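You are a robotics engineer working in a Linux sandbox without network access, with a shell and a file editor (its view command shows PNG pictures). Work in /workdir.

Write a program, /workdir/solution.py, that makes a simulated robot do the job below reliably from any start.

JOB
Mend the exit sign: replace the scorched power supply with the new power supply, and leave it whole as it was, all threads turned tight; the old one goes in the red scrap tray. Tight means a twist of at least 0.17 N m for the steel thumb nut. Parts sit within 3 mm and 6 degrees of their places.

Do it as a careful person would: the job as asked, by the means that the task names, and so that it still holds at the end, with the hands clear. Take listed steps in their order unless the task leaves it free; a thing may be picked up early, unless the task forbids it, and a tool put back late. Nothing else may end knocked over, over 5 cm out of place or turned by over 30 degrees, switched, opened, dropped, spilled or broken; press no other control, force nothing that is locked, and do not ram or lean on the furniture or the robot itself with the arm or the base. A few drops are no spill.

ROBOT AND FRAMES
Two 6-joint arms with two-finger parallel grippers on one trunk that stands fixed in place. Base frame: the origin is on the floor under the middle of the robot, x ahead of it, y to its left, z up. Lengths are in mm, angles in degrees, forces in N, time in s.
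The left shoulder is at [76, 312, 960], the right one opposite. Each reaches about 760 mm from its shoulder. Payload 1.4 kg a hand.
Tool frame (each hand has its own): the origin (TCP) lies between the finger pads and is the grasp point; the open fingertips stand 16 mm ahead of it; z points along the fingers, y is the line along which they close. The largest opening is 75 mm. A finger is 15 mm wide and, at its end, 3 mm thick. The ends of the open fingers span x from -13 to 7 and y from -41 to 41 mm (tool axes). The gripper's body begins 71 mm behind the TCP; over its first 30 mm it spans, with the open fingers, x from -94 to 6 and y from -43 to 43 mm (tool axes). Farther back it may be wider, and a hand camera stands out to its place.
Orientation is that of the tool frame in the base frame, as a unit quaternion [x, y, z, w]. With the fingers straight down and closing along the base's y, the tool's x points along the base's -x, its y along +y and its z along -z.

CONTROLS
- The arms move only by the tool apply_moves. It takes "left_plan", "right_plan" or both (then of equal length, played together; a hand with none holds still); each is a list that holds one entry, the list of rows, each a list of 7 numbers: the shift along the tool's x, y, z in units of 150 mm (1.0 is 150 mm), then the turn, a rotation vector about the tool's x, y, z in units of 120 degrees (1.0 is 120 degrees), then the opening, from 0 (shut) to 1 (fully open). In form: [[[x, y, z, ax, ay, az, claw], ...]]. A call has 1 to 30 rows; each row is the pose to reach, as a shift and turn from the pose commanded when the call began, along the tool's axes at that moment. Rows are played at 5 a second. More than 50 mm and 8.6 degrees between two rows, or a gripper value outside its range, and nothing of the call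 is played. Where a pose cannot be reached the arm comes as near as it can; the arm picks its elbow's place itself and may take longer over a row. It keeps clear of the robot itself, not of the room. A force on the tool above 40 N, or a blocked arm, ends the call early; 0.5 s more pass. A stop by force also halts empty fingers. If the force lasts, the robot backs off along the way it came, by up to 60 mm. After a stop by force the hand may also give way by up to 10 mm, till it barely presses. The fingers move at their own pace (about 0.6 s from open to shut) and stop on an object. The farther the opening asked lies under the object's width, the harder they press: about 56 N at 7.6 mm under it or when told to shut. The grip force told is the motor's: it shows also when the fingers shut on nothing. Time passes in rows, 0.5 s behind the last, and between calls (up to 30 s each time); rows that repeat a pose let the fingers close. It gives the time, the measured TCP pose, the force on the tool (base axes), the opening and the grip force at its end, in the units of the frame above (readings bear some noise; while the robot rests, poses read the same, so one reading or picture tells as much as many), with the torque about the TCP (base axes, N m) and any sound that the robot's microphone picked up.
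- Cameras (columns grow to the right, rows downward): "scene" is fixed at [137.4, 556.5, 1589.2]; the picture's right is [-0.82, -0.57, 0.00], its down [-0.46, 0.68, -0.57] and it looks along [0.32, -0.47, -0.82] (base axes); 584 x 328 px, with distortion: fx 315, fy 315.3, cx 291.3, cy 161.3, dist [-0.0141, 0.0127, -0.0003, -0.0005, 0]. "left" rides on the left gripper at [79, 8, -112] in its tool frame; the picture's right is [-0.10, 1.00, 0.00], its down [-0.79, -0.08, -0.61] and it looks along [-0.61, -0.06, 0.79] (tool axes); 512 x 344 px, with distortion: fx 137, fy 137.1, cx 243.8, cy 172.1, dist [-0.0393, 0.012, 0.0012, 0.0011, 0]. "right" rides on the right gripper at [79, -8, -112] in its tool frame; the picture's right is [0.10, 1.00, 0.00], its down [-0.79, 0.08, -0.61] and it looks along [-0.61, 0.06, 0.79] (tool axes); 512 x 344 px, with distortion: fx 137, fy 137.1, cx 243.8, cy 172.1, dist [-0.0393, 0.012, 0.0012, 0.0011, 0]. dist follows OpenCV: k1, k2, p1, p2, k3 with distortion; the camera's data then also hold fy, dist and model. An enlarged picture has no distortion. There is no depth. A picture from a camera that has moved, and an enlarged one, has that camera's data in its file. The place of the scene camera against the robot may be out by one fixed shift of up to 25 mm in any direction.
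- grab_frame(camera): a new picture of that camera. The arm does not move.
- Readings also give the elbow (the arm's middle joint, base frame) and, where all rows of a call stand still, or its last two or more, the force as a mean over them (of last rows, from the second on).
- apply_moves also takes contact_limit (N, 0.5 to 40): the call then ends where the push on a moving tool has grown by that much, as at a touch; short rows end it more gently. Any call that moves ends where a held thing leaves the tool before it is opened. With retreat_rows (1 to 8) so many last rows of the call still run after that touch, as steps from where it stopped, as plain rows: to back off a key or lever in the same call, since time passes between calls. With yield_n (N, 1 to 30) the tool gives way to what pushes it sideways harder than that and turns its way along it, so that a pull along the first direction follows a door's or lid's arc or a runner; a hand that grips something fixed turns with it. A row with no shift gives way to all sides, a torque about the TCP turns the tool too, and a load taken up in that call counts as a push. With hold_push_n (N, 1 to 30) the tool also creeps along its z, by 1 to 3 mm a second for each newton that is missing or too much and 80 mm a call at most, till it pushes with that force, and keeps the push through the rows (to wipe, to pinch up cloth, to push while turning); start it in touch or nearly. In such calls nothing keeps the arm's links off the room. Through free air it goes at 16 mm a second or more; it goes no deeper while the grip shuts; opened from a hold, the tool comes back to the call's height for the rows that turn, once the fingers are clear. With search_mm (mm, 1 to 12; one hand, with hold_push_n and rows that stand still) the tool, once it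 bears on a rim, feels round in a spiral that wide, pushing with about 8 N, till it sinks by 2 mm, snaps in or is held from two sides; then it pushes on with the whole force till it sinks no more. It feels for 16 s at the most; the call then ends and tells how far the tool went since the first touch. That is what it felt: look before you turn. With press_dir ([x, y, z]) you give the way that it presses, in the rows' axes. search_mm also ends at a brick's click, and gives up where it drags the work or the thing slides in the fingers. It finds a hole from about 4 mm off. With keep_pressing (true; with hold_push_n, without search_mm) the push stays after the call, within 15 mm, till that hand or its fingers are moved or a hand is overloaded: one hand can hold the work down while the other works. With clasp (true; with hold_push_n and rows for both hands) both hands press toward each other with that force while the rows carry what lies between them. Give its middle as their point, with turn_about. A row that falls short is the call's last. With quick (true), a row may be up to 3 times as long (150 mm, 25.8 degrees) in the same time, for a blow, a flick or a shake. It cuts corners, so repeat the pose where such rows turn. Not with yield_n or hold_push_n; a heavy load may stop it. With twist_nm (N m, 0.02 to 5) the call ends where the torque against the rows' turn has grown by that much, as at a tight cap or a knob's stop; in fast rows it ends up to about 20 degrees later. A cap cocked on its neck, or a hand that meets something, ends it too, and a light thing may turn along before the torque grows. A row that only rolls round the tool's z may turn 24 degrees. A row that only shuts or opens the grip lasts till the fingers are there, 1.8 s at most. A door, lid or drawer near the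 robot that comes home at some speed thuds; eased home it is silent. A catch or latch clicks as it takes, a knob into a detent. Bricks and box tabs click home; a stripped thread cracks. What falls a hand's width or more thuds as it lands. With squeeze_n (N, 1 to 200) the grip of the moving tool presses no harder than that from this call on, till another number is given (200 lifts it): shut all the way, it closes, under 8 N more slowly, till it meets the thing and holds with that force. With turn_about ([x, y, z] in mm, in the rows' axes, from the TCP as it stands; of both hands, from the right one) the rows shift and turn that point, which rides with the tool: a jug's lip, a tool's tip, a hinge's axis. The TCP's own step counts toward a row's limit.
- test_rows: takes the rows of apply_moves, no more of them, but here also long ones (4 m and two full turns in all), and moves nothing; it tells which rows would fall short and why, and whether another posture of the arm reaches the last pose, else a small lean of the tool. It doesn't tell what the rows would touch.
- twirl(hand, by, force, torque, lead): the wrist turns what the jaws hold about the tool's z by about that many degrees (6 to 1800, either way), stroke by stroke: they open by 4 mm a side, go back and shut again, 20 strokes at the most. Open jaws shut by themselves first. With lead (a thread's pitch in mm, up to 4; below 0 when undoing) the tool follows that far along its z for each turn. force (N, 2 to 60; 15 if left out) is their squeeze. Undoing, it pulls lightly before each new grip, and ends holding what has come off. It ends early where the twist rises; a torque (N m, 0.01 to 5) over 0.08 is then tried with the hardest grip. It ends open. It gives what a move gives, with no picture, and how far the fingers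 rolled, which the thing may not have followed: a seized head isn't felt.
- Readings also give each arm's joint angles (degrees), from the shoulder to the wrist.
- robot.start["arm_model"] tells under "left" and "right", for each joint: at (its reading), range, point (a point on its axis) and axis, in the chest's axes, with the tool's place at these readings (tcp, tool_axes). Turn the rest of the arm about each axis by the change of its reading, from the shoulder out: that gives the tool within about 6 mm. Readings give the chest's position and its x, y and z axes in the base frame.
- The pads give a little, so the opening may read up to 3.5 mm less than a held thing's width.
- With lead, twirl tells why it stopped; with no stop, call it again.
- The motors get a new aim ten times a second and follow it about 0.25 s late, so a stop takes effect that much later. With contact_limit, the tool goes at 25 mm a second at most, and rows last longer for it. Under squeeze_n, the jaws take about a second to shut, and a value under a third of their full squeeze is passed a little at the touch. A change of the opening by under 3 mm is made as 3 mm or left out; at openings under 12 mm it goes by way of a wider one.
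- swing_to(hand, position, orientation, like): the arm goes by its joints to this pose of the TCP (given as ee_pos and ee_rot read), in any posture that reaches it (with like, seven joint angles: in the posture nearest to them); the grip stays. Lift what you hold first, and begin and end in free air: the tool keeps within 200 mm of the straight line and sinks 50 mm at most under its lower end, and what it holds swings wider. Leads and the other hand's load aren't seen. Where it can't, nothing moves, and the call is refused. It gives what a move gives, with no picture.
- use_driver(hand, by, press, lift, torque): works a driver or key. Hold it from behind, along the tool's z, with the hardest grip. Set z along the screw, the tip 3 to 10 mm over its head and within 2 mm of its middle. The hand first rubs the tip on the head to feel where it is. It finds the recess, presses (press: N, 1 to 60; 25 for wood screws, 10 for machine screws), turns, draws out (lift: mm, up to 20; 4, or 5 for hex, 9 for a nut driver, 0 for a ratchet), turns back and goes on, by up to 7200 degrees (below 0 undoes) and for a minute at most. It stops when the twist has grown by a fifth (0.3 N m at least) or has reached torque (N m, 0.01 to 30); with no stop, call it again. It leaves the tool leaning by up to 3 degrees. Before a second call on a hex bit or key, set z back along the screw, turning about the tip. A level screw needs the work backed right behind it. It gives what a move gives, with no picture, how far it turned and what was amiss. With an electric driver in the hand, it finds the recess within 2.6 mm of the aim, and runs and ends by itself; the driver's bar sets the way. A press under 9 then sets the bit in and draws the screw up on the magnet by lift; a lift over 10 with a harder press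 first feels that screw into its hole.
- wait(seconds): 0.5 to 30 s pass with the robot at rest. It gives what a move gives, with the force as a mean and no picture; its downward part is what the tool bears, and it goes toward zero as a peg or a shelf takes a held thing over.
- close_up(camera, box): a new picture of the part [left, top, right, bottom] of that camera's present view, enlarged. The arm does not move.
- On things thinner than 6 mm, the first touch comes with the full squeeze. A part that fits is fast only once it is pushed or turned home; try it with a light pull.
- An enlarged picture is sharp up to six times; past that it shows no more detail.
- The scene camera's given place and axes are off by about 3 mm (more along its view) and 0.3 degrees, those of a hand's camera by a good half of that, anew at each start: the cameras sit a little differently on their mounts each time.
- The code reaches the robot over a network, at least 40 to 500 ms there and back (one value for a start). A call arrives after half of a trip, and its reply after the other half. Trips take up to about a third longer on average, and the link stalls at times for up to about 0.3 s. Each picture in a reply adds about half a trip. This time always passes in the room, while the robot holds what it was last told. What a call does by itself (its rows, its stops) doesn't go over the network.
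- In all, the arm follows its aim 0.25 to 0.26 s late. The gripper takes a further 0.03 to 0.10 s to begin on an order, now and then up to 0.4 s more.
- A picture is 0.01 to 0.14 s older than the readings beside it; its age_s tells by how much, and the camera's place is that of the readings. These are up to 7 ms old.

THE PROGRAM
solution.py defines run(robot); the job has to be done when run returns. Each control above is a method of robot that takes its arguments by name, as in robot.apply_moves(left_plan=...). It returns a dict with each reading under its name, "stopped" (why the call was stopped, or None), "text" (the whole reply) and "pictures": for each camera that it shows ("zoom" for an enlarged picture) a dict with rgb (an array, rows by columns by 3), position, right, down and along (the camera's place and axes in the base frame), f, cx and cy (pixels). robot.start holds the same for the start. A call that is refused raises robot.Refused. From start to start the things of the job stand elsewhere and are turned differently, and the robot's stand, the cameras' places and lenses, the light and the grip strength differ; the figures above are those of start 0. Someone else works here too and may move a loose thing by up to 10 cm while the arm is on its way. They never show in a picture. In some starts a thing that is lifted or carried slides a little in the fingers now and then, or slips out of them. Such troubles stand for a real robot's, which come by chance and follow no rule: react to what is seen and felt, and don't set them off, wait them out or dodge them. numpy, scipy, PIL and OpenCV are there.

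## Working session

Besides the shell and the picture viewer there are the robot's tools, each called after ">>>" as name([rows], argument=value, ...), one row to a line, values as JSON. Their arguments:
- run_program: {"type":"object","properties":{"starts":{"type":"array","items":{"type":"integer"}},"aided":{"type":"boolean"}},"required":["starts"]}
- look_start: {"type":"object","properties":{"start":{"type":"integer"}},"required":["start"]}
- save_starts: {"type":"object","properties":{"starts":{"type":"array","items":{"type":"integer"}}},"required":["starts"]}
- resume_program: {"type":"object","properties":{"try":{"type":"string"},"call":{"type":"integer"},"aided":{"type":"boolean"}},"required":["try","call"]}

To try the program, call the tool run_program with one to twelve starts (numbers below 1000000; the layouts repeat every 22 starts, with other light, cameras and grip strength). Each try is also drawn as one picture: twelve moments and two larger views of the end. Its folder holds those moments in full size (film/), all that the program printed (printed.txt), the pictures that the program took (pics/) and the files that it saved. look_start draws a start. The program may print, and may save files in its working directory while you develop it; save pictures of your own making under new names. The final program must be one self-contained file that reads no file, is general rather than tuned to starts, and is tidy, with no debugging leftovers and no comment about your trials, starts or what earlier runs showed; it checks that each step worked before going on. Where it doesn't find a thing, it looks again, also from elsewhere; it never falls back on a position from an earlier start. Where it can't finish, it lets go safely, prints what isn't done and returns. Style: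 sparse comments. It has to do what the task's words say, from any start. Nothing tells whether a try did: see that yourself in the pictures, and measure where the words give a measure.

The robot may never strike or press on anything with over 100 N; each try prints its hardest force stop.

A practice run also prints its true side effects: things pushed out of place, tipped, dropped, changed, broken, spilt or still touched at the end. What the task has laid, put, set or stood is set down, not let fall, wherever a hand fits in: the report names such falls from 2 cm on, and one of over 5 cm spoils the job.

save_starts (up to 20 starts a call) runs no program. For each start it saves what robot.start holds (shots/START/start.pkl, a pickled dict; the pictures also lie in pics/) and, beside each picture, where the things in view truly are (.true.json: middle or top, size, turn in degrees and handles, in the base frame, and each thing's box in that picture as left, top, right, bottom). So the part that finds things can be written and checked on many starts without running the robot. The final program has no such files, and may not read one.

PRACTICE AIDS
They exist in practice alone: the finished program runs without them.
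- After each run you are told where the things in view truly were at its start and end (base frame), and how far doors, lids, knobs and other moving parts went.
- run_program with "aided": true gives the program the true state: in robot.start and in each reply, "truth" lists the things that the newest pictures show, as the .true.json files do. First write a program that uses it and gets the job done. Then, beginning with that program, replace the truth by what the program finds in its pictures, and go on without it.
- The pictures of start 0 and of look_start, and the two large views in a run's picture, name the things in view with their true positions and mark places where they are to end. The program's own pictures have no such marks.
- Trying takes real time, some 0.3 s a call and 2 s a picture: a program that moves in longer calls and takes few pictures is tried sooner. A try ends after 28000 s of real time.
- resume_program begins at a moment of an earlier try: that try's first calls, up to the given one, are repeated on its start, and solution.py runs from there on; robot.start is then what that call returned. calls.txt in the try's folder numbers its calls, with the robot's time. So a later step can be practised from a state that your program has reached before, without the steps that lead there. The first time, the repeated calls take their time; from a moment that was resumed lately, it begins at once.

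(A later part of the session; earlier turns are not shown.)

```bash
cd /workdir && cat src/a_geom.py src/b_shapes.py src/c_vision.py
```

```text
"""Mends the exit sign: takes it apart, swaps the power supply and builds it up again."""
import contextlib
import functools
import itertools

import cv2
import numpy as np
from scipy.spatial.transform import Rotation


# ---------------------------------------------------------------- geometry (mm, degrees)

def rot(v):
    return cv2.Rodrigues(np.radians(np.asarray(v, float)))[0]


def rotvec(T):
    return Rotation.from_matrix(T[:3, :3]).as_rotvec(degrees=True)


def pose(p=(0, 0, 0), R=None):
    T = np.eye(4)
    T[:3, 3] = p
    if R is not None:
        T[:3, :3] = R
    return T


def shift(x=0.0, y=0.0, z=0.0):
    return pose((x, y, z))


def turn(x=0.0, y=0.0, z=0.0):
    return pose(R=rot((x, y, z)))


def inv(T):
    return np.linalg.inv(T)


def apply(T, points):
    return np.asarray(points, float) @ T[:3, :3].T + T[:3, 3]


def as_pose(v):
    return pose(v[:3], rot(v[3:]))


def as_vector(T):
    return np.r_[T[:3, 3], rotvec(T)]


def wrap(angle, period=360.0):
    return (angle + period / 2) % period - period / 2


def yaw_of(T):
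    return bearing(T[:, 0])


def tilt_of(T):
    return np.degrees(np.arccos(np.clip(T[2, 2], -1, 1)))


def level(T):
    return pose(T[:3, 3]) @ turn(z=yaw_of(T))


def gap(A, B):
    """The shift and turn from A to B, in the axes that both are given in."""
    return np.r_[B[:3, 3] - A[:3, 3], rotvec(B[:3, :3] @ A[:3, :3].T)]


def bearing(v):
    return np.degrees(np.arctan2(v[1], v[0]))


def norm(v):
    return np.linalg.norm(v, axis=-1)


def unit(v):
    return v / np.maximum(norm(v), 1e-9)[..., None]


# ---------------------------------------------------------------- shapes

TABLE, WOOD, ALU, GREEN, WHITE, BLACK, STEEL, BLUE, YELLOW, BROWN, RED, FINGER, HOLE, MIRROR, OTHER = range(15)

# How each material looks (log brightness, log red/green, log blue/yellow) and how much that varies.
LOOK, SPREAD = np.hsplit(np.array([
    [0.0, -0.15, -0.12, 0.35, 0.04, 0.05], [0.0, 0.27, -0.55, 0.4, 0.05, 0.08], [0.25, 0.04, -0.1, 0.4, 0.05, 0.08],
    [-0.45, -0.8, -0.2, 0.5, 0.25, 0.3], [0.65, 0.02, -0.07, 0.2, 0.04, 0.05], [-0.8, 0.04, -0.05, 0.25, 0.05, 0.06],
    [-0.05, 0.04, -0.08, 0.4, 0.04, 0.06], [-0.35, -0.6, 0.75, 0.5, 0.2, 0.15], [0.1, 0.2, -1.3, 0.3, 0.08, 0.35],
    [-0.7, 0.35, -0.55, 0.35, 0.08, 0.12], [-0.7, 1.3, -0.8, 0.4, 0.25, 0.25], [-0.95, 0.05, -0.12, 0.2, 0.06, 0.08],
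    [-1.6, 0.0, -0.05, 0.3, 0.2, 0.2], [-0.3, 0.0, -0.1, 2.0, 0.5, 0.5], [0.0, 0.0, -0.1, 2.0, 1.0, 1.0]]), 2)


class Prism:
    """A convex solid between two matching polygons. A surface is twice its material, plus one on top."""

    def __init__(self, bottom, top, material, sides=None, bevel=0.0, traced=True):
        bottom, top = np.array(bottom, float), np.array(top, float)
        n = len(bottom)
        self.corners = V = np.vstack([bottom, top])
        self.surfaces = np.r_[np.full(n + 1, 2 * (material if sides is None else sides)), 2 * material + 1]
        self.bevel, self.traced = bevel, traced
        self.middle = V.mean(0)
        self.radius = norm(V - self.middle).max()
        i = np.arange(n)
        j = (i + 1) % n
        caps = [np.cross(p - p.mean(0), p[j] - p.mean(0)).sum(0) for p in (bottom, top)]
        normals = unit(np.vstack([np.cross(top[j] - bottom, top - bottom[j])] + caps))
        centres = np.vstack([(bottom + bottom[j] + top + top[j]) / 4, bottom.mean(0), top.mean(0)])
        self.normals = normals * np.sign(((centres - self.middle) * normals).sum(1))[:, None]
        self.offsets = (self.normals * centres).sum(1)
        # Each edge: its two corners and its two faces.
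        self.edges = np.vstack([np.c_[i, j, i, np.full(n, n)], np.c_[i + n, j + n, i, np.full(n, n + 1)],
                                np.c_[j, j + n, i, j]])

    def distance(self, points):
        return (points @ self.normals.T - self.offsets).max(-1)

    def hit(self, eye, rays):
        """The unit rays that meet the solid, how far off, and on which surface."""
        to = self.middle - eye
        near = np.flatnonzero(to @ to - (rays @ to) ** 2 <= self.radius ** 2)
        if not len(near):
            return near, near, near
        rate = rays[near] @ self.normals.T
        rate[np.abs(rate) < 1e-9] = 1e-9
        t = (self.offsets - self.normals @ eye) / rate
        entries = np.where(rate < 0, t, -np.inf)
        enter = entries.max(1)
        met = (enter < np.where(rate > 0, t, np.inf).min(1)) & (enter > 0)
        return near[met], enter[met], self.surfaces[entries[met].argmax(1)]

    def outline(self, eye, spacing):
        """Points on the outline and round the top as seen from eye, the way out at each, and the surface inside."""
        front = self.normals @ eye > self.offsets
        first, second = front[self.edges[:, 2]], front[self.edges[:, 3]]
        e = self.edges[(first != second) | (second & (self.edges[:, 3] == len(front) - 1))]
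        a, b = self.corners[e[:, 0]], self.corners[e[:, 1]]
        length = norm(b - a)
        count = np.where(length > 0.5, np.ceil(length / spacing), 0).astype(int)
        k = np.repeat(np.arange(len(e)), count)
        s = (np.arange(len(k)) - np.repeat(np.cumsum(count) - count, count) + 0.5) / count[k]
        points = a[k] + s[:, None] * (b - a)[k]
        inside, beyond = np.where(front[e[k, 3]], e[k, 3:1:-1].T, e[k, 2:].T)
        corner = self.normals[inside] + self.normals[beyond]
        crease = front[beyond, None]
        out = unit(np.cross((b - a)[k], points - eye))
        out *= np.sign((out * np.where(crease, self.normals[beyond], corner)).sum(1))[:, None]
        rounding = 2 * (out * corner).sum(1) / (corner * corner).sum(1) - 1
        return points - self.bevel * np.where(crease, 0.29 * corner, rounding[:, None] * out), out, self.surfaces[inside]


class Body:
    def __init__(self, solids, T=None):
        self.solids, self.T = solids, np.eye(4) if T is None else T

    def moved(self, D):
        return Body(self.solids, D @ self.T)

    def corners(self):
        return apply(self.T, np.vstack([solid.corners for solid in self.solids]))

    def cloud(self, spacing=9.0):
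        """The corners, and points along the lines between them."""
        chords = [pair for solid in self.solids for pair in itertools.combinations(solid.corners, 2)]
        points = np.vstack([np.linspace(a, b, int(norm(b - a) / spacing) + 2) for a, b in chords])
        thinned = points[np.unique(np.round(points / spacing), axis=0, return_index=True)[1]]
        return np.vstack([self.corners(), apply(self.T, thinned)])

    def distance(self, points):
        points = apply(inv(self.T), points)
        return np.min([solid.distance(points) for solid in self.solids], 0)


def slab(polygon, z0, z1, material, **kw):
    return Prism([(x, y, z0) for x, y in polygon], [(x, y, z1) for x, y in polygon], material, **kw)


def box(x0, x1, y0, y1, z0, z1, material, **kw):
    return slab([(x0, y0), (x1, y0), (x1, y1), (x0, y1)], z0, z1, material, **kw)


def ring(r, z, count):
    a = np.arange(count) * 2 * np.pi / count
    return np.c_[r * np.cos(a), r * np.sin(a), np.full(count, z)]


def disc(x, y, r, z0, z1, material, count=12, **kw):
    return slab(ring(r / np.cos(np.pi / count), 0, count)[:, :2] + (x, y), z0, z1, material, **kw)


# The sign's frame: on the bench under the middle of the hood, x along the arrow, y away from the robot.
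STUD_X, STUD_TOP, DECK, POCKET, RIB_TOP = 134.0, 82.0, 26.0, 20.6, 33.5
HOOD_HEIGHT, CLAMP_HEIGHT, NUT_HEIGHT, SUPPLY_HEIGHT = 36.1, 40.8, 15.0, 24.0
TRAY_FLOOR, THREAD = 4.0, 6.0

BENCH = [box(-1500, 1500, -205, 200, -20, 0, TABLE, traced=False), box(-260, 260, 66, 200, 0, 0.05, OTHER, traced=False)]
BOARD = ([box(-175, 175, -50, 50, -0.2, 12.2, WOOD, bevel=1.9), box(-155, 155, -34, 34, 12.2, DECK, ALU, bevel=1.0),
          box(-38, 38, -13, 13, DECK, DECK + 0.05, OTHER, traced=False)]
         + [disc(x, y, 3.3, 12.2, 12.7, STEEL) for x in (-165, 165) for y in (-40, 40)]
         + [solid for s in (-1, 1) for solid in (
             disc(s * STUD_X, 0, 2.8, DECK, STUD_TOP, MIRROR),
             disc(s * STUD_X, 0, 3.4, STUD_TOP, STUD_TOP + 2.5, OTHER, traced=False),
             box(s * 99, s * 111, -24, 24, DECK, RIB_TOP, ALU, traced=False),
             box(s * 47, s * 97, -15, 15, DECK, DECK + 1.8, WHITE))]
         + [box(x - 2.5, x + 2.5, y - 2.5, y + 2.5, DECK + 1.8, DECK + 2.1, YELLOW)
            for x in (-88, -72, -56, 56, 72, 88) for y in (-8, 8)])
HOOD = ([box(-115, 115, -27.9, 27.9, 0, HOOD_HEIGHT, GREEN, bevel=0.8),
         slab([(68, -18.9), (93.6, 0), (68, 18.9)], HOOD_HEIGHT, HOOD_HEIGHT + 0.1, WHITE)]
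        + [box(*stroke, HOOD_HEIGHT, HOOD_HEIGHT + 0.1, WHITE) for stroke in (
            (42.9, 69, -6.7, 6.7), (-62.5, -55.1, -18.1, 18.1), (-56, -48, 11.6, 18.1), (-56, -48, -18.1, -11.6),
            (-56, -49, -2.8, 3.6), (-25.2, -17.8, -18.1, 18.1), (-15.4, -0.5, 11.6, 18.1), (-11.7, -4.3, -18.1, 12))]
        + [box(-46, -27, -18.1, 18.1, HOOD_HEIGHT, HOOD_HEIGHT + 0.1, OTHER, traced=False)])
CLAMP = [box(-17, 17.8, -21, 21, 0, CLAMP_HEIGHT, BLACK, bevel=0.7),
         box(16, 28.8, -21, 21, HOOD_HEIGHT + 0.3, CLAMP_HEIGHT, BLACK, bevel=0.7),
         disc(0, 0, 3.6, CLAMP_HEIGHT, CLAMP_HEIGHT + 0.05, HOLE, count=16)]
NUT = [disc(0, 0, 11.95, 4.5, NUT_HEIGHT, STEEL, count=32, sides=MIRROR), disc(0, 0, 6.8, 0, 3, MIRROR, traced=False),
       Prism(ring(6.8, 3, 12), ring(11.9, 4.5, 12), MIRROR, traced=False),
       disc(0, 0, 3.3, NUT_HEIGHT, NUT_HEIGHT + 0.05, HOLE, count=16)]
SUPPLY = [box(-36.8, 36.8, -12, 12, 0, SUPPLY_HEIGHT, BLUE, bevel=1.2),
          box(-28, 28, -8.5, 8.5, SUPPLY_HEIGHT, SUPPLY_HEIGHT + 0.1, WHITE)]
SCORCHED = [box(-36.8, 36.8, -12, 12, 0, SUPPLY_HEIGHT, BROWN, bevel=1.2)]
TRAY_RIM = np.array([(75, -51.5), (75, 51.5), (69, 57.5), (-69, 57.5), (-75, 51.5), (-75, -51.5), (-69, -57.5), (69, -57.5)])
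TRAY_RINGS = np.array([np.c_[TRAY_RIM - inset * np.sign(TRAY_RIM), np.full(8, z)]
                       for inset, z in ((2.3, 2), (5.3, 2), (0, 29.5), (3, 29.5))])
TRAY = [slab(TRAY_RINGS[1, :, :2], 0, TRAY_FLOOR, RED, traced=False)] + [
    Prism(*TRAY_RINGS[[[0, 0, 1, 1], [2, 2, 3, 3]], [k, k - 1, k - 1, k]], RED, traced=k % 2 == 1) for k in range(8)]

# Cross-sections of a finger in the tool frame: z, front x, back x, inner y, outer y.
FINGER_SECTIONS = [(16, 2.5, -0.8, 0, 1.5), (14.5, 6, -5.4, 0, 3.0), (11, 6, -9.3, 0, 3.3), (-5, 6, -21.4, -0.1, 6.3),
                   (-9, 6, -26.2, 0.5, 6.5), (-25, 6, -40.5, 1.4, 12.8), (-45, 6, -64.4, 4.4, 21.3),
                   (-52, 6, -94, 3, 26), (-71, 6, -94, 3, 27)]


@functools.lru_cache(maxsize=64)
def gripper_solids(width):
    solids = [box(-94, 6, -50, 50, -101, -68, FINGER, traced=False),
              disc(-44, 0, 30, -200, -101, FINGER, count=8, traced=False),
              box(64, 108, -28, 28, -144, -98, FINGER, traced=False)]
    for side in (-1, 1):
        cuts = [[(x, side * (width / 2 + y), z) for x, y in ((front, inner), (front, outer), (back, outer), (back, inner))]
                for z, front, back, inner, outer in FINGER_SECTIONS]
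        solids += [Prism(a, b, FINGER, traced=a[0][2] > -40) for a, b in zip(cuts, cuts[1:])]
    return solids


def gripper_points(width):
    return Body(gripper_solids(width)).cloud()


FINGERS_DOWN = pose(R=[[0, -1, 0], [-1, 0, 0], [0, 0, -1]])


def hand(point, yaw, pitch, lean=0.0):
    """The tool's pose with the middle of its pads at the point. At yaw 0 the camera is on the robot's side."""
    return pose(point) @ turn(z=yaw) @ turn(y=lean) @ FINGERS_DOWN @ turn(y=-pitch) @ shift(z=-10)


class Part(Body):
    """A loose thing. It is gripped across its y axis, at a height and at one of some places along its x axis.
    rim is the height at which it first meets the sign on its way home, play how far off it may be there."""

    def __init__(self, name, solids, home, material, grip_height=0.0, width=0.0, grip_places=(0,), rim=0.0, play=0.0):
        self.arm, self.found = None, True
        super().__init__(solids, home)
        self.name, self.home, self.material, self.width, self.rim = name, home, material, width, rim
        self.grip_height, self.grip_places, self.play = grip_height, grip_places, play
        self.opening = min(width + 22, 75.0)
        self.points = Body(solids).cloud()
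        self.height = self.points[:, 2].max()

    @property
    def T(self):
        return self.arm.tool @ self.place if self.arm else self.place

    @T.setter
    def T(self, T):
        self.place = inv(self.arm.tool) @ T if self.arm else T

    @property
    def lift(self):
        return self.T[2, 3] - self.home[2, 3]

    def give_to(self, arm):
        T, self.arm = self.T, arm
        self.T = T

    def over_home(self, T):
        return norm(T[:2, 3] - self.home[:2, 3]) < 5 and tilt_of(T) < 12

    def is_home(self):
        """Whether it rests in its seat; a nut anywhere on its thread."""
        off = gap(self.home, self.T)
        if self.solids is NUT:
            off[2:] = max(off[2] - THREAD, 0), tilt_of(self.T), 0, 0
        return self.found and not self.arm and norm(off[:3]) < 2.4 and norm(off[3:]) < 4.5

    def fits(self, width):
        return abs(width + 1 - self.width) < 3


# ---------------------------------------------------------------- seeing

def colour_features(rgb):
    log = np.log(rgb + 6)
    r, g, b = log[..., 0], log[..., 1], log[..., 2]
    return np.stack([(r + g + b) / 3, r - g, b - (r + g) / 2], -1)


def sample(image, uv):
    uv = np.asarray(uv, np.float32)
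    flat = uv.reshape(-1, 2)
    grid = np.zeros((-(-max(len(flat), 1) // 1024) * 1024, 2), np.float32)
    grid[:len(flat)] = flat
    out = cv2.remap(image, grid.reshape(-1, 1024, 2), None, cv2.INTER_LINEAR, borderMode=cv2.BORDER_REPLICATE)
    return out.reshape((-1,) + image.shape[2:])[:len(flat)].reshape(uv.shape[:-1] + image.shape[2:])


class Picture:
    """T is the camera's pose: first as the robot gives it, later in the sign's frame."""

    def __init__(self, data):
        self.rgb = np.asarray(data["rgb"]).astype(np.float32)
        self.features = colour_features(cv2.GaussianBlur(self.rgb, (0, 0), 0.7))
        self.size = np.array(self.rgb.shape[1::-1])
        self.focal = np.array([data["f"], data.get("fy", data["f"])], float)
        self.centre = np.array([data["cx"], data["cy"]], float)
        self.dist = np.asarray(data.get("dist", np.zeros(5)), float)
        axes = np.column_stack([data["right"], data["down"], data["along"]])
        self.T = pose(data["position"], Rotation.from_matrix(axes).as_matrix())
        self.sure = False
        self.id = data.get("id")  #DEV

    def project(self, points):
        points = apply(inv(self.T), points)
        xy = points[..., :2] / np.maximum(points[..., 2:], 1e-3)
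        if self.dist.any():
            k1, k2, p1, p2, k3 = self.dist
            x, y = xy[..., 0], xy[..., 1]
            r2 = np.minimum(x * x + y * y, 6.0)
            radial = 1 + r2 * (k1 + r2 * (k2 + r2 * k3))
            xy = np.stack([x * radial + 2 * p1 * x * y + p2 * (r2 + 2 * x * x),
                           y * radial + p1 * (r2 + 2 * y * y) + 2 * p2 * x * y], -1)
        return xy * self.focal + self.centre

    def rays(self, uv):
        xy = (np.asarray(uv, float) - self.centre) / self.focal
        return unit(np.concatenate([xy, np.ones_like(xy[..., :1])], -1)) @ self.T[:3, :3].T

    def on_level(self, uv, z):
        rays = self.rays(uv)
        return self.T[:3, 3] + rays * (z - self.T[2, 3]) / np.minimum(rays[..., 2:], -1e-3)

    def shows(self, points, margin=4):
        uv = self.project(points)
        return ((uv > margin) & (uv < self.size - 1 - margin)).all(-1)

    def pixel_size(self, points):
        return np.maximum((points - self.T[:3, 3]) @ self.T[:3, 2], 40) / self.focal[0]


def cast(bodies, eye, rays):
    """Distance and surface of what each ray meets first."""
    depth, surface = np.full(len(rays), np.inf), np.full(len(rays), 2 * OTHER)
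    for body in bodies:
        origin, local = apply(inv(body.T), eye), rays @ body.T[:3, :3]
        for solid in body.solids:
            which, distance, face = solid.hit(origin, local)
            if len(which):
                nearer = distance < depth[which]
                depth[which[nearer]], surface[which[nearer]] = distance[nearer], face[nearer]
    return depth, surface


class Edges:
    """The edge points of some bodies that a picture should show, and where it does show them."""

    def __init__(self, picture, bodies, others, reach):
        self.picture, eye = picture, picture.T[:3, 3]
        pieces = []
        for body in bodies:
            for solid in body.solids:
                if solid.traced:
                    points, outs, inner = solid.outline(apply(inv(body.T), eye), 6 * picture.pixel_size(apply(body.T, solid.middle)))
                    pieces.append((apply(body.T, points), outs @ body.T[:3, :3].T, inner))
        points, outs, inner = (np.concatenate(column) for column in zip(*pieces))
        shown = picture.shows(points)
        points, outs, inner = points[shown], outs[shown], inner[shown]
        uv = picture.project(points)
        along = unit(picture.project(points + 0.1 * np.cross(outs, unit(points - eye))) - uv)
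        normal = along[:, ::-1] * (1, -1)
        across = (normal * (picture.project(points + 0.1 * outs) - uv)).sum(1)
        normal *= np.sign(across)[:, None]
        pixel = 0.1 / np.maximum(np.abs(across), 1e-3)

        offsets = np.array([-3.5, -1.0, 1.2, 4.0])[:, None] * pixel + np.array([0, 0, 0.3, 0.3])[:, None]
        depth, surface = cast(bodies + others, eye, unit(points + offsets[..., None] * outs - eye).reshape(-1, 3))
        depth, surface = depth.reshape(4, -1) - norm(points - eye), surface.reshape(4, -1)
        # The tops of these materials look much like their sides.
        inner, surface = (s - s % 2 * np.isin(s // 2, (WOOD, WHITE, STEEL, YELLOW, RED, FINGER, MIRROR)) for s in (inner, surface))
        outer = surface[2]
        step = LOOK[outer // 2] - LOOK[inner // 2]
        weights = step / (SPREAD[outer // 2] ** 2 + SPREAD[inner // 2] ** 2)
        contrast = (weights * step).sum(1)
        sure = contrast > 2.5
        keep = ((surface[0] == inner) & (surface[1] == inner) & (outer != inner) & (surface[3] == outer)
                & (depth[1] > -6 - 8 * pixel) & ((depth[2] > -2 - 4 * pixel) | (inner // 2 == outer // 2)) & (sure | (reach <= 6)))
        self.points, self.normal, self.sure = points[keep], normal[keep], sure[keep]
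        self.weights = weights[keep] / np.maximum(contrast[keep], 1e-6)[:, None]
        self.inner, self.outer = inner[keep], outer[keep]  #DEV
        self.search(uv[keep], reach)

    def profile(self, image, uv, offsets):
        line = uv[:, None] + offsets[:, None] * self.normal[:, None]
        along = self.normal[:, None, ::-1] * (1, -1)
        return sum(sample(image, line + k * along) for k in (-1.3, 0, 1.3)) / 3

    def search(self, uv, reach):
        level = self.profile(self.picture.features, uv, np.arange(-reach - 3, reach + 4))
        change = (level[:, 3:-1] + level[:, 4:] - level[:, 1:-3] - level[:, :-4]) / 2
        step = np.where(self.sure[:, None], (change * self.weights[:, None]).sum(-1), norm(change / (0.9, 0.45, 0.6)))
        peak = (step[:, 1:-1] >= step[:, :-2]) & (step[:, 1:-1] >= step[:, 2:]) & (step[:, 1:-1] > 0.16)
        t = np.arange(-reach, reach + 1)
        score = np.where(peak, np.minimum(step[:, 1:-1], 0.5) * (1 - 0.5 * np.abs(t) / reach), 0)
        uv = uv + t[score.argmax(1), None] * self.normal
        fine = np.arange(-3, 3.01, 0.5)
        for _ in range(2):
            rgb = self.profile(self.picture.rgb, uv, fine)
            # The edge lies where the inner colour fades just as the outer one comes in.
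            ends = np.stack([rgb[:, :3].mean(1), rgb[:, -3:].mean(1)], 1)
            gram = ends @ ends.transpose(0, 2, 1)
            gram += 0.04 * gram.mean((1, 2), keepdims=True) + np.eye(2)
            rates = np.linalg.solve(gram, ends @ np.diff(rgb, axis=1).transpose(0, 2, 1))
            slope = np.maximum(-rates[:, 0], 0) * np.maximum(rates[:, 1], 0)
            uv = uv + ((slope @ (fine[1:] - 0.25)) / (slope.sum(1) + 1e-6))[:, None] * self.normal
        self.uv, self.found = uv, score.max(1) > 0

    def errors(self, D, pivot):
        """Pixel errors after the motion D, and their slopes for a further motion in the pivot's axes."""
        points = apply(D, self.points)
        at = self.picture.project(points)
        pull = np.stack([((self.picture.project(points + 0.01 * axis) - at) * self.normal).sum(1) / 0.01
                         for axis in pivot[:3, :3].T], 1)
        twist = np.radians(np.cross(apply(inv(pivot), points), pull))
        return ((self.uv - at) * self.normal).sum(1), np.hstack([pull, twist])


class Fit:
    """The motion D that lays the bodies' edges on those in the pictures. spread limits it, in the pivot's axes."""

    def __init__(self, pictures, bodies, pivot, spread, within, others=(), carried=()):
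        self.id = logfit(locals())  #DEV
        spread = np.asarray(spread, float)
        self.D, self.share, self.count, self.covariance = np.eye(4), 0.0, 0, np.diag(spread ** 2)
        widest = np.clip(within / min(picture.pixel_size(pivot[:3, 3]) for picture in pictures), 5, 40)
        for reach in np.geomspace(widest, 2, int(np.log(widest / 2) * 2) + 2).round().astype(int):
            around = list(others) + [body.moved(self.D) for body in carried]
            edges = [Edges(picture, [body.moved(self.D) for body in bodies], around, reach) for picture in pictures]
            found, sure = np.concatenate([e.found for e in edges]), np.concatenate([e.sure for e in edges])
            if len(found) < 8:
                if reach > 6:
                    continue
                return
            begin = inv(self.D)
            for scale in np.geomspace(max(reach * 0.6, 0.8), max(reach * 0.15, 0.5), 5):
                at = self.D @ pivot
                error, J = (np.concatenate(column) for column in zip(*[e.errors(self.D @ begin, at) for e in edges]))
                weight = found * np.where(sure, 1, 0.6) / (1 + (error / scale) ** 2) ** 2 / (2 * scale) ** 2
                H = (J.T * weight) @ J + np.diag(spread ** -2.0)
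                pulled = (J.T * weight) @ error - as_vector(inv(pivot) @ at) / spread ** 2
                self.D = as_pose(as_vector(at @ as_pose(np.linalg.solve(H, pulled)) @ inv(pivot)))
        good = found & (np.abs(error) < 1.2)
        self.count = int(good.sum())
        self.share = np.average(good, weights=np.where(sure, 1, 0.25))
        axes = np.kron(np.eye(2), at[:3, :3])
        self.covariance = axes @ np.linalg.inv(H) @ axes.T
        self.debug = edges, self.D @ begin, good, error  #DEV


def best_fit(pictures, bodies, pivot, ranges, others, carried=()):
    """Tries ever wider ranges (spread, within), and keeps a wider fit only where it is clearly better."""
    best = None
    for spread, within in ranges:
        fit = Fit(pictures, bodies, pivot, spread, within, others, carried)
        if best is None or fit.share > best.share + 0.07:
            best = fit
        if best.share > 0.88:
            break
    return best
```

```bash
cd /workdir && cat src/d_arm.py src/e_bench.py
```

```text
# ---------------------------------------------------------------- the arms

JOINTS = [0, 1, 3, 4, 5, 6]
# How far each joint trails its command: against its motion, and always. Its stiffness in N m per degree.
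DRAG = np.array([0.2, 0.82, 0.5, 0.36, 0.3, 0.38])
DROOP = np.array([0.0, -0.15, 0.0, 0.0, 0.0, 0.0])
STIFFNESS = np.radians([70, 70, 70, 10, 10, 10])
# Spread of an arm's unknowns: joint offsets, pose of its base, sag of three joints, place of the tool.
ERROR_SPREAD = np.r_[2, 2, 3, 3.5, 3, 3, 50, 50, 30, 0.2, 0.2, 6, 0.6, 0.6, 0.6, 0.7, 0.7, 0.7]
GEAR_PLAY = np.array([0.14, 0.06, 0.08, 0.14, 0.14, 0.16])
TRUNK = Body([box(-300, 150, -420, 420, 850, 895, OTHER), box(-300, 120, -360, 360, 850, 1020, OTHER)])
# In the tool frame: where the last two axes meet, and the middles of the hand's bulky parts.
WRIST, WRIST_LINK = np.array([-44.5, 0, -166.5, 1]), 74.0
BULGES = np.array([(79, 0, -112, 1), (-70, -25, -85, 1), (-70, 25, -85, 1), (-44, 0, -170, 1)])


class Trouble(Exception):
    """A step did not work out."""


class Arm:
    """One arm. Poses are the tool's true ones in the sign's frame, unless they are called nominal."""

    def __init__(self, robot, name):
        self.robot, self.name, self.reply = robot, name, robot.start
        self.side = -1 if name == "left" else 1
        model = robot.start["arm_model"][name]
        chest = pose(robot.start["chest position"], np.transpose(robot.start["chest axes"]))
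        self.zero = np.array(model["at"])[JOINTS]
        self.limits = np.array(model["range"])[JOINTS] + (2.0, -2.0)
        self.points = apply(chest, np.array(model["point"])[JOINTS])
        self.axes = unit(np.array(model["axis"])[JOINTS] @ chest[:3, :3].T)
        self.home = as_pose(as_vector(chest @ pose(model["tcp"], np.transpose(model["tool_axes"]))))
        upper, fore = unit(np.diff(self.points[1:4], axis=0))
        self.limits[2, 0] = self.zero[2] - np.degrees(np.arccos(upper @ fore)) + 14
        self.lens = Picture(robot.start["pictures"][name])
        self.mount = inv(self.read()) @ self.lens.T
        self.opening, self.in_step = 75.0, False
        self.take(robot.start)
        self.command, self.q_command = self.read(), self.q
        self.set_base(np.eye(4))

    def set_base(self, base):
        self.base, self.correction, self.sightings = base, np.eye(4), []
        self.errors, self.doubt = np.zeros(len(ERROR_SPREAD)), np.diag(ERROR_SPREAD ** 2)

    def read(self):
        return pose(self.reply[self.name + "_ee_pos"], Rotation.from_quat(self.reply[self.name + "_ee_rot"]).as_matrix())

    @property
    def width(self):
        return self.reply[self.name + "_width"]

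    @property
    def twist(self):
        return self.reply[self.name + "_wrist_torque"][2]

    @property
    def tool(self):
        return self.forward(self.q)[0] @ self.correction

    @property
    def stand(self):
        """The robot's base frame in the sign's frame."""
        return as_pose(self.errors[6:12]) @ self.base

    def gripper(self):
        return Body(gripper_solids(round(self.width, 1)), self.tool)

    def nominal(self, q):
        """The tool's pose in the base frame as the robot reckons it, and its Jacobian."""
        R, t, axes, points = np.eye(3), np.zeros(3), [], []
        for axis, point, angle in zip(self.axes, self.points, q - self.zero):
            axes.append(R @ axis)
            points.append(R @ point + t)
            R = R @ rot(axis * angle)
            t = points[-1] - R @ point
        T = pose(t, R) @ self.home
        return T, np.vstack([np.radians(np.cross(axes, T[:3, 3] - points)).T, np.transpose(axes)])

    def forward(self, q, errors=None):
        e = self.errors if errors is None else errors
        q = q + e[:6]
        q[1:4] += e[12:15] * self.nominal(q)[1][2, 1:4] / 8
        T, J = self.nominal(q)
        base = as_pose(e[6:12]) @ self.base
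        return base @ T @ pose(e[15:18]), (base[:3, :3] @ J.reshape(2, 3, 6)).reshape(6, 6)

    def link_angles(self, T):
        """The angles of the links, elbow up, for nominal poses."""
        wrist = (T @ WRIST)[..., :3] - self.points[0]
        out = unit(wrist * (1, 1, 0))
        side, up = np.cross((0, 0, 1), out), np.array([0, 0, 1])
        along = [(T[..., :3, 2] * axis).sum(-1) for axis in (out, side, -up)]
        pitch = np.arctan2(along[0], along[2])
        across = np.cos(pitch)[..., None] * out + np.sin(pitch)[..., None] * up
        shoulder = self.points[1] - self.points[0]
        r = norm(wrist[..., :2]) - WRIST_LINK * np.sin(pitch) - norm(shoulder[:2])
        h = wrist[..., 2] + WRIST_LINK * np.cos(pitch) - shoulder[2]
        upper, fore = norm(np.diff(self.points[1:4], axis=0))
        bend = np.arccos(np.clip((r * r + h * h - upper ** 2 - fore ** 2) / (2 * upper * fore), -1, 1))
        lean = np.arctan2(r, h) - np.arctan2(fore * np.sin(bend), upper + fore * np.cos(bend))
        roll = np.arctan2((T[..., :3, 1] * across).sum(-1), -(T[..., :3, 0] * across).sum(-1))
        return np.degrees(np.stack([np.arctan2(out[..., 1], out[..., 0]), lean, bend, -pitch - lean - bend,
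                                    np.arcsin(np.clip(along[1], -1, 1)), -roll], -1)) * (self.side, 1, 1, 1, -self.side, -self.side)

    def posture(self, T):
        """Joint angles for poses, to about a degree."""
        return self.zero + self.link_angles(inv(self.stand) @ T) - self.link_angles(self.home) - self.errors[:6]

    def solve(self, T):
        q = self.posture(T)
        for _ in range(8):
            at, J = self.forward(q)
            miss = gap(at, T)
            if np.abs(miss).max() < 0.02:
                return q
            q = np.clip(q + np.linalg.solve(J.T @ J + 1e-4 * np.eye(6), J.T @ miss), *self.limits.T)
        raise Trouble(f"a pose is out of the {self.name} arm's reach")

    def strain(self, T):
        """Grows as poses near the joints' limits or the trunk; infinite where they can't be held."""
        q = self.posture(T)
        trunk = TRUNK.distance(np.swapaxes(inv(self.stand) @ T @ BULGES.T, -1, -2)[..., :3]).min(-1) - 42
        room = np.concatenate([np.minimum(q - self.limits[:, 0], self.limits[:, 1] - q), trunk[..., None] / 3], -1)
        return np.where(room.min(-1) < 2.5, np.inf, (np.maximum(14 - room, 0) ** 2).sum(-1) / 10)

    def spread(self):
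        """How far the tool may be from where it is thought to be."""
        at, J = self.forward(self.q)
        slope = np.column_stack([gap(at, self.forward(self.q, self.errors + 0.01 * d)[0]) / 0.01
                                 for d in np.eye(len(self.errors))])
        return 1.3 * np.sqrt(np.diag(slope @ self.doubt @ slope.T) + ((J * GEAR_PLAY) ** 2).sum(1))

    def learn(self, seen, covariance):
        """Refits the arm's errors to all the poses at which the tool has been seen."""
        J = self.forward(self.q)[1] * GEAR_PLAY
        whiten = inv(np.linalg.cholesky(J @ J.T + 6 * covariance + np.diag([0.05] * 3 + [0.003] * 3)))
        self.sightings = [s for s in self.sightings if np.abs(s[0] - self.q).max() > 5][-20:] + [(self.q, seen, whiten)]

        def residuals(e):
            return np.concatenate([W @ gap(self.forward(q, e)[0], T) for q, T, W in self.sightings] + [e / ERROR_SPREAD])

        for _ in range(3 if len(self.sightings) < 4 else 1):
            r = residuals(self.errors)
            slope = np.column_stack([(residuals(self.errors + 0.01 * d) - r) / 0.01 for d in np.eye(len(self.errors))])
            self.doubt = inv(slope.T @ slope)
            self.errors = self.errors - self.doubt @ slope.T @ r

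    def take(self, reply):
        self.reply = reply
        angles = np.array(reply[self.name + "_joint angles"])[JOINTS]
        at, J = self.nominal(angles)
        weight = np.r_[3.0, 3.0, 3.0, 8.0, 8.0, 8.0]
        self.q = angles + np.linalg.lstsq(np.vstack([J * weight[:, None], 12 * np.eye(6)]),
                                          np.r_[gap(at, self.read()) * weight, np.zeros(6)], rcond=None)[0]

    def swing(self, q):
        """Goes by the joints, which also makes the robot's commanded pose known."""
        T = self.nominal(q)[0]
        try:
            self.take(self.robot.swing_to(hand=self.name, position=T[:3, 3].tolist(), like=np.insert(q, 2, 0).tolist(),
                                          orientation=Rotation.from_matrix(T[:3, :3]).as_quat().tolist()))
        except self.robot.Refused as refusal:
            raise Trouble(str(refusal))
        self.settle(q)
        self.in_step = True

    def settle(self, q):
        """Notes what the robot is commanded to after a call that should have ended at q."""
        stop = self.reply["stopped"] or next((key for key in self.reply if "out of reach" in key), None)
        self.q_command = self.q if stop else q
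        self.command = self.nominal(self.q_command)[0]
        if stop:
            self.in_step = False
            raise Trouble(stop)

    def play(self, commands, opening=None, **options):
        """Sets the fingers, then sends joint commands as rows."""
        before = self.q_command
        poses = []
        if opening not in (None, self.opening):
            self.opening, poses = opening, [before]
        for q in commands:
            step = gap(self.nominal(before)[0], self.nominal(q)[0])
            count = int(np.ceil(max(norm(step[:3]) / 45, norm(step[3:]) / 8.2, 0.01)))
            poses += [before + (q - before) * k / count for k in range(1, count + 1)]
            before = q
        while poses:
            steps = [as_vector(inv(self.command) @ self.nominal(q)[0]) for q in poses[:30]]
            rows = [[*(step[:3] / 150).tolist(), *(step[3:] / 120).tolist(), float(self.opening / 75)]
                    for step in itertools.takewhile(lambda step: norm(step[3:]) < 170, steps)]
            try:
                self.take(self.robot.apply_moves(**{self.name + "_plan": [rows]}, **options))
            except self.robot.Refused as refusal:
                raise Trouble(str(refusal))
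            self.settle(poses[len(rows) - 1])
            poses = poses[len(rows):]

    def follow(self, path, **options):
        """Goes through joint angles, one row each, leading each joint by its drag and easing off at the end."""
        path = [self.q, *path]
        path[-1:] = [path[-1] + s * (path[-2] - path[-1]) for s in (0.4, 0.1, 0)]
        lead, commands = np.clip(self.q_command - self.q - DROOP, -DRAG, DRAG), []
        for before, q in zip(path, path[1:]):
            lead = np.clip(lead + 6 * (q - before), -DRAG, DRAG)
            commands.append(q + lead + DROOP)
        self.play(commands, **options)

    def trace(self, q, poses, pace):
        """Joint angles, row by row, on straight lines from q through the poses."""
        path = []
        for A, B in zip([self.forward(q)[0], *poses], poses):
            step = gap(A, B)
            count = int(max(norm(step[:3]) / pace, norm(step[3:]) / 7.5)) + 1
            path += [self.solve(pose(A[:3, 3] + s * step[:3], rot(s * step[3:]) @ A[:3, :3]))
                     for s in np.arange(1, count + 1) / count]
        return path

    def move(self, *poses, pace=8.0, **options):
        self.follow(self.trace(self.q, [T @ inv(self.correction) for T in poses], pace), **options)

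    def rise(self, height, pace=8.0):
        self.move(shift(z=height) @ self.tool, pace=pace)

    def slopes(self, point):
        """The Jacobian of a point that rides with the tool."""
        J = self.forward(self.q)[1]
        return np.vstack([J[:3] + np.radians(np.cross(J[3:].T, point - self.tool[:3, 3])).T, J[3:]])

    def tap(self, point, miss, high, low):
        """Hops by the shoulder up to one height and down to another, while the wrist makes up for a miss."""
        J, shoulder = self.slopes(point), np.eye(6)[1]
        aim = self.q_command + np.r_[0, 0, 0, np.linalg.solve(J[[0, 1, 5], 3:], miss[[0, 1, 5]])]
        aim[1] = self.q[1] + DROOP[1]
        up = [aim + shoulder * ((high - point[2]) / J[2, 1] - DRAG[1])] * 3
        self.play(up + [aim + shoulder * ((z - point[2]) / J[2, 1] + DRAG[1]) for z in np.linspace(high, low, 5)])

    def press(self, point, force):
        """Presses down (N) at a point that something holds still."""
        give = -force * np.degrees(self.slopes(point)[2]) / 1000 / STIFFNESS
        self.play(np.linspace(self.q_command, self.q + DROOP + give + DRAG * np.clip(3 * give, -1, 1), 5)[1:])

    def grip(self, opening, **options):
        self.play([], opening, **options)

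    def picture(self, points=None):
        """An undistorted picture from the hand's camera that frames those of the points that are in view."""
        size = self.lens.size
        self.lens.T = self.tool @ self.mount
        uv, zoom = np.array([(0, 0), size]), 1.0
        if points is not None and self.lens.shows(points, 0).any():
            points = points[self.lens.shows(points, 0)]
            uv, zoom = self.lens.project(points), np.clip(self.lens.pixel_size(points).mean() / 0.35, 2, 6)
        half = size / 2 * np.clip((np.ptp(uv, axis=0) / size).max() + 0.06, 1 / zoom, 0.95)
        centre = np.clip((uv.min(0) + uv.max(0)) / 2, half, size - half)
        frame = [int(round(v)) for v in (*(centre - half), *(centre + half))]
        picture = Picture(self.robot.close_up(camera=self.name, box=frame)["pictures"]["zoom"])
        picture.T = self.lens.T
        return picture


# ---------------------------------------------------------------- the bench and what lies on it

CELL = 3.0
FLOOR = np.stack(np.meshgrid(np.arange(-540, 541, CELL), np.arange(-330, 241, CELL), 0.0, indexing="ij"), -1)[:, :, 0]
BOARD_POINTS = Body(BOARD[:1]).cloud(20)
WALL = [box(-5000, 5000, -5000, 5000, 900, 910, WHITE, traced=False)]


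def cells(points):
    index = np.round((points[..., :2] - FLOOR[0, 0, :2]) / CELL).astype(int)
    return tuple(np.clip(index[..., k], 0, FLOOR.shape[k] - 1) for k in (0, 1))


def relief(bodies, below=np.inf):
    """A height map of the bodies, or of their solids that reach below a height."""
    heights = np.zeros(FLOOR.shape[:2], np.float32)
    solids = [apply(body.T, solid.corners) for body in bodies for solid in body.solids]
    for corners in sorted(solids, key=lambda corners: corners[:, 2].max()):
        if corners[:, 2].min() < below:
            outline = cv2.convexHull(np.column_stack(cells(corners)[::-1]).astype(np.int32))
            cv2.fillConvexPoly(heights, outline, float(corners[:, 2].max()))
    return heights


def widen(heights, by):
    size = 2 * int(round(by / CELL)) + 1
    return cv2.dilate(heights, cv2.getStructuringElement(cv2.MORPH_ELLIPSE, (size, size)))


def depth_into(mask):
    return CELL * cv2.distanceTransform(mask.astype(np.uint8), cv2.DIST_L2, 5)


def blobs(mask, least=6):
    """The pixels of each connected patch, the largest first."""
    _, labels, stats, _ = cv2.connectedComponentsWithStats(mask.astype(np.uint8))
    return [np.argwhere(labels == k)[:, ::-1] for k in 1 + np.argsort(-stats[1:, 4])[:30] if stats[k, 4] >= least]


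def rectangle(points):
    """Middle, sides (the longer first) and yaw of the smallest level rectangle round the points."""
    middle, sides, yaw = cv2.minAreaRect(points[:, :2].astype(np.float32))
    return np.r_[middle, points[0, 2]], np.sort(sides)[::-1], yaw + 90 * (sides[0] < sides[1])


class Bench:
    """Keeps track of the sign, the loose parts and the free room, by the hands' cameras."""

    def __init__(self, robot):
        self.arms = [Arm(robot, "left"), Arm(robot, "right")]
        ends = {"left": shift(-STUD_X, 0, DECK), "right": shift(STUD_X, 0, DECK) @ turn(z=180)}
        self.nuts = [Part(f"{side} thumb nut", NUT, end @ shift(z=CLAMP_HEIGHT), STEEL, 11.0, 24.0, (0,), STUD_TOP, 0.4)
                     for side, end in ends.items()]
        self.clamps = [Part(f"{side} end clamp", CLAMP, end, BLACK, 30.0, 42.0, (0, 6), STUD_TOP, 1.0) for side, end in ends.items()]
        self.hood = Part("hood", HOOD, shift(z=DECK), GREEN, 24.0, 56.0, (10, 30, 50), RIB_TOP, 2.0)
        self.old = Part("scorched supply", SCORCHED, shift(z=POCKET), BROWN, 16.5, 24.0, (0, 10, 20), DECK)
        self.new = Part("new supply", SUPPLY, shift(z=POCKET), BLUE, 16.5, 24.0, (0, 10, 20), DECK, 1.5)
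        self.tray = Part("scrap tray", TRAY, np.eye(4), RED)
        self.parts = [self.hood, *self.clamps, *self.nuts, self.old, self.tray, self.new]
        self.tray.found = self.new.found = False
        self.bare, self.taken = np.zeros((2,) + FLOOR.shape[:2], bool)
        self.clutter = np.zeros(FLOOR.shape[:2], np.float32)

    def resting(self, but=()):
        return [part for part in self.parts if part.found and not part.arm and part not in but]

    def held(self, arm):
        return [part for part in self.parts if part.arm is arm]

    def hands(self):
        return [body for arm in self.arms for body in (arm.gripper(), *self.held(arm))]

    def around(self, part):
        return [Body(BENCH), Body(BOARD)] + [body for body in self.resting() + self.hands() if body is not part]

    def heights(self, but=()):
        return np.maximum(relief([Body(BOARD)] + self.resting(but)), self.clutter)

    def other(self, arm):
        return self.arms[arm is self.arms[0]]

    def calibrate(self, arm):
        """Finds how the camera sits on the hand from the outline of the open fingers."""
        picture = arm.picture(apply(arm.tool, [(0, 0, -5)]))
        fit = Fit([picture], [arm.gripper()], arm.tool, (2, 2, 2, 0.15, 0.15, 0.15), 5, [Body(WALL, picture.T)])
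        if fit.share > 0.5:
            arm.mount = inv(fit.D @ arm.tool) @ picture.T
        snap(fit, "fingers")  #DEV

    def find_sign(self, arm):
        """Looks for the green hood, and from the sign's edges finds where the arm stands."""
        arm.set_base(np.eye(4))
        wide = arm.picture()
        eye = wide.T[:3, 3]
        tint = wide.features - np.median(wide.features, (0, 1))
        green = cv2.morphologyEx(np.uint8((tint[..., 1] < -0.4) & (tint[..., 2] < 0.25)), cv2.MORPH_CLOSE, np.ones((3, 3)))
        sign = [Body(BOARD), self.hood, *self.clamps, *self.nuts]
        for pixels in blobs(green, 25)[:4]:
            middle, sides, yaw = rectangle(wide.on_level(pixels, eye[2] - 250))
            way = (middle - eye) * 235 / sides[0]
            yaw = -90 + wrap(yaw + 90, 180)
            guesses = [pose(eye + scale * way) @ turn(z=yaw) @ shift(z=-50) for scale in (1, 0.94, 1.06, 0.88, 1.12, 1.2)]
            if not 120 < -way[2] < 600:
                continue
            picture = arm.picture(apply(guesses[0], BOARD_POINTS * 1.15 + (0, 0, 40)))
            for guess in guesses:
                fit = Fit([picture], [body.moved(guess) for body in sign], guess, (30, 30, 30, 3, 3, 10), 30,
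                          [arm.gripper()], [Body(BENCH, guess)])
                snap(fit, "find")  #DEV
                if fit.share > 0.7 and fit.count > 80:
                    seen = inv(fit.D @ guess) @ arm.tool
                    arm.set_base(level(pose(seen[:3, 3], seen[:3, :3] @ arm.tool[:3, :3].T)) @ pose(-arm.tool[:3, 3]))
                    arm.learn(seen, np.diag([4, 4, 4, 0.1, 0.1, 0.1]))
                    return self.look(arm) is not None
        return False

    def look(self, arm, *points):
        """A picture of the sign and the points. It is sure if the sign in it has told where the hand truly is."""
        arm.correction = np.eye(4)
        picture = arm.picture(np.vstack([BOARD_POINTS, *points]))
        own = [arm.gripper(), *self.held(arm)]
        marks = [Body(BOARD)] + [part for part in (self.hood, self.old) if part.is_home()]
        rest = [Body(BENCH)] + self.resting(marks) + [self.other(arm).gripper(), *self.held(self.other(arm))]
        spread = arm.spread()
        within = 2 * norm(spread[:3]) + norm(spread[3:]) * norm(arm.tool[:3, 3]) / 40
        fit = best_fit([picture], marks, pose(arm.tool[:3, 3]), [(spread * k, within * k) for k in (1, 3)], own, rest)
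        picture.sure = fit.share > 0.62 and fit.count > 25
        snap(fit, "look", arm.name, spread, gap(arm.tool, inv(fit.D) @ arm.tool))  #DEV
        if picture.sure:
            seen = inv(fit.D) @ arm.tool
            arm.learn(seen, fit.covariance)
            arm.correction = inv(arm.tool) @ seen
            picture.T = seen @ arm.mount
        return picture

    def measure(self, part, pictures, *ranges):
        """Corrects a part's pose by its edges; False where the pictures don't show it there."""
        fit = best_fit(pictures, [part], part.arm.tool @ shift(z=10) if part.arm else part.T, ranges, self.around(part))
        snap(fit, part.name, gap(part.T, fit.D @ part.T))  #DEV
        if fit.share < 0.52 or fit.count < 10:
            return False
        part.T = fit.D @ part.T
        return True

    def tint(self, picture):
        """The picture's colours, with its brightness and colour cast taken out."""
        eye, spots = picture.T[:3, 3], FLOOR[30:-30:3, 52:-66:3].reshape(-1, 3)
        spots = spots[picture.shows(spots) & np.isinf(cast(self.around(None)[1:], eye, unit(spots - eye))[0])]
        if not len(spots):
            raise Trouble("the bench is not in view")
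        return picture.features + LOOK[TABLE] - np.median(sample(picture.features, picture.project(spots)), 0)

    def patches(self, part, picture):
        """Unexplained patches of a part's colour: how unlike the part each is, and its pose on what lies under it."""
        size, eye = np.sort(np.ptp(part.points[:, :2], axis=0))[::-1], picture.T[:3, 3]
        rays = picture.rays(np.indices(picture.size).T)
        depth, surface = (a.reshape(rays.shape[:2]) for a in cast(self.around(part), eye, rays.reshape(-1, 3)))
        tint = self.tint(picture)
        own, known = (norm((tint - LOOK[material]) / SPREAD[material]) for material in (part.material, surface // 2))
        alike = norm((LOOK - LOOK[part.material]) / (SPREAD + SPREAD[part.material])) < 0.9
        match = (own < np.minimum(known, 2.8)) & (cv2.dilate(np.uint8(alike[surface // 2]), np.ones((3, 3))) == 0)
        match = cv2.morphologyEx(np.uint8(match), cv2.MORPH_CLOSE, np.ones((3, 3)))
        for pixels in blobs(cv2.morphologyEx(match, cv2.MORPH_OPEN, np.ones((2, 2)))):
            under = np.median((eye[2] + depth * rays[..., 2])[pixels[:, 1], pixels[:, 0]])
            middle, sides, yaw = rectangle(picture.on_level(pixels, under + part.height * 0.6))
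            if abs(middle[0]) < 560:
                odd = norm(np.log(sides / (size + part.height / 2))) + norm(middle - part.T[:3, 3]) / 600
                yield odd, shift(*middle[:2], under) @ turn(z=yaw)

    def find(self, part, views):
        """Looks for a part from close up: at the likeliest patches, then where it was last."""
        centred = shift(-(part.points[:, 0].min() + part.points[:, 0].max()) / 2)
        patches = sorted(((*patch, arm) for arm, wide in views for patch in self.patches(part, wide)), key=lambda patch: patch[0])
        yaws = range(0, 30 if part.solids is NUT else 360, 30)
        leads = [(arm, [place @ turn(z=yaw) @ centred for yaw in yaws], (15, 15, 1, 0.3, 0.3, 20)) for _, place, arm in patches[:6]]
        leads[2:2] = [(arm, [part.home if part.over_home(part.T) else part.T], (1, 1, 4, 1, 1, 3)) for arm, _ in views]
        for arm, guesses, spread in leads:
            picture = arm.picture(apply(guesses[0], part.points * 1.3))
            fits = [Fit([picture], [Body(part.solids, T)], T, spread, spread[0] + 4, self.around(part)) for T in guesses]
            fit, T = max(zip(fits, guesses), key=lambda pair: pair[0].share * (pair[0].count > 12))
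            snap(fit, "find " + part.name, as_vector(fit.D @ T), [round(float(f.share), 2) for f in fits])  #DEV
            if fit.share > 0.66 and fit.count > 12:
                part.T, part.found = fit.D @ T, True
                if part is self.new:
                    self.read_label(picture)
                return
        raise Trouble(f"the {part.name} is not to be seen")

    def read_label(self, picture):
        """Turns the supply's frame so that its label reads along x: the upper line is the longer one."""
        x, y = np.meshgrid(np.r_[-22.5:-16.5:0.5, 17:23:0.5], np.arange(1.5, 6.5, 0.5))
        line = np.stack([x, y, np.full_like(x, SUPPLY_HEIGHT)], -1)
        upper, lower = (sample(picture.features, picture.project(apply(self.new.T @ turn(z=a), line)))[..., 0].mean() for a in (0, 180))
        dbg("label", upper, lower)  #DEV
        if upper > lower:
            self.new.T = self.new.T @ turn(z=180)

    def chart(self, pictures):
        """Updates the map of the bench. Unknown things count as the taller the wider they are."""
        bare, taken = np.zeros((2,) + FLOOR.shape[:2], bool)
        for picture in pictures:
            eye = picture.T[:3, 3]
            depth = cast(self.around(None)[1:], eye, unit(FLOOR - eye).reshape(-1, 3))[0]
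            in_view = picture.shows(FLOOR) & np.isinf(depth).reshape(FLOOR.shape[:2])
            plain = norm((sample(self.tint(picture), picture.project(FLOOR)) - LOOK[TABLE]) / SPREAD[TABLE]) < 2.6
            bare |= in_view & plain
            taken |= (depth_into(in_view) > 10) & ~plain
        self.taken = (self.taken | taken) & ~bare
        self.bare = cv2.medianBlur(np.uint8((self.bare | bare) & ~self.taken), 3) > 0
        behind_front = np.cumsum(depth_into(self.bare) > 15, axis=1) > 0
        known = widen(relief(self.resting()), 6) > 0
        self.clutter = np.clip(5 * (depth_into(self.taken & ~self.bare & ~known & behind_front) - CELL), 0, 300)
```

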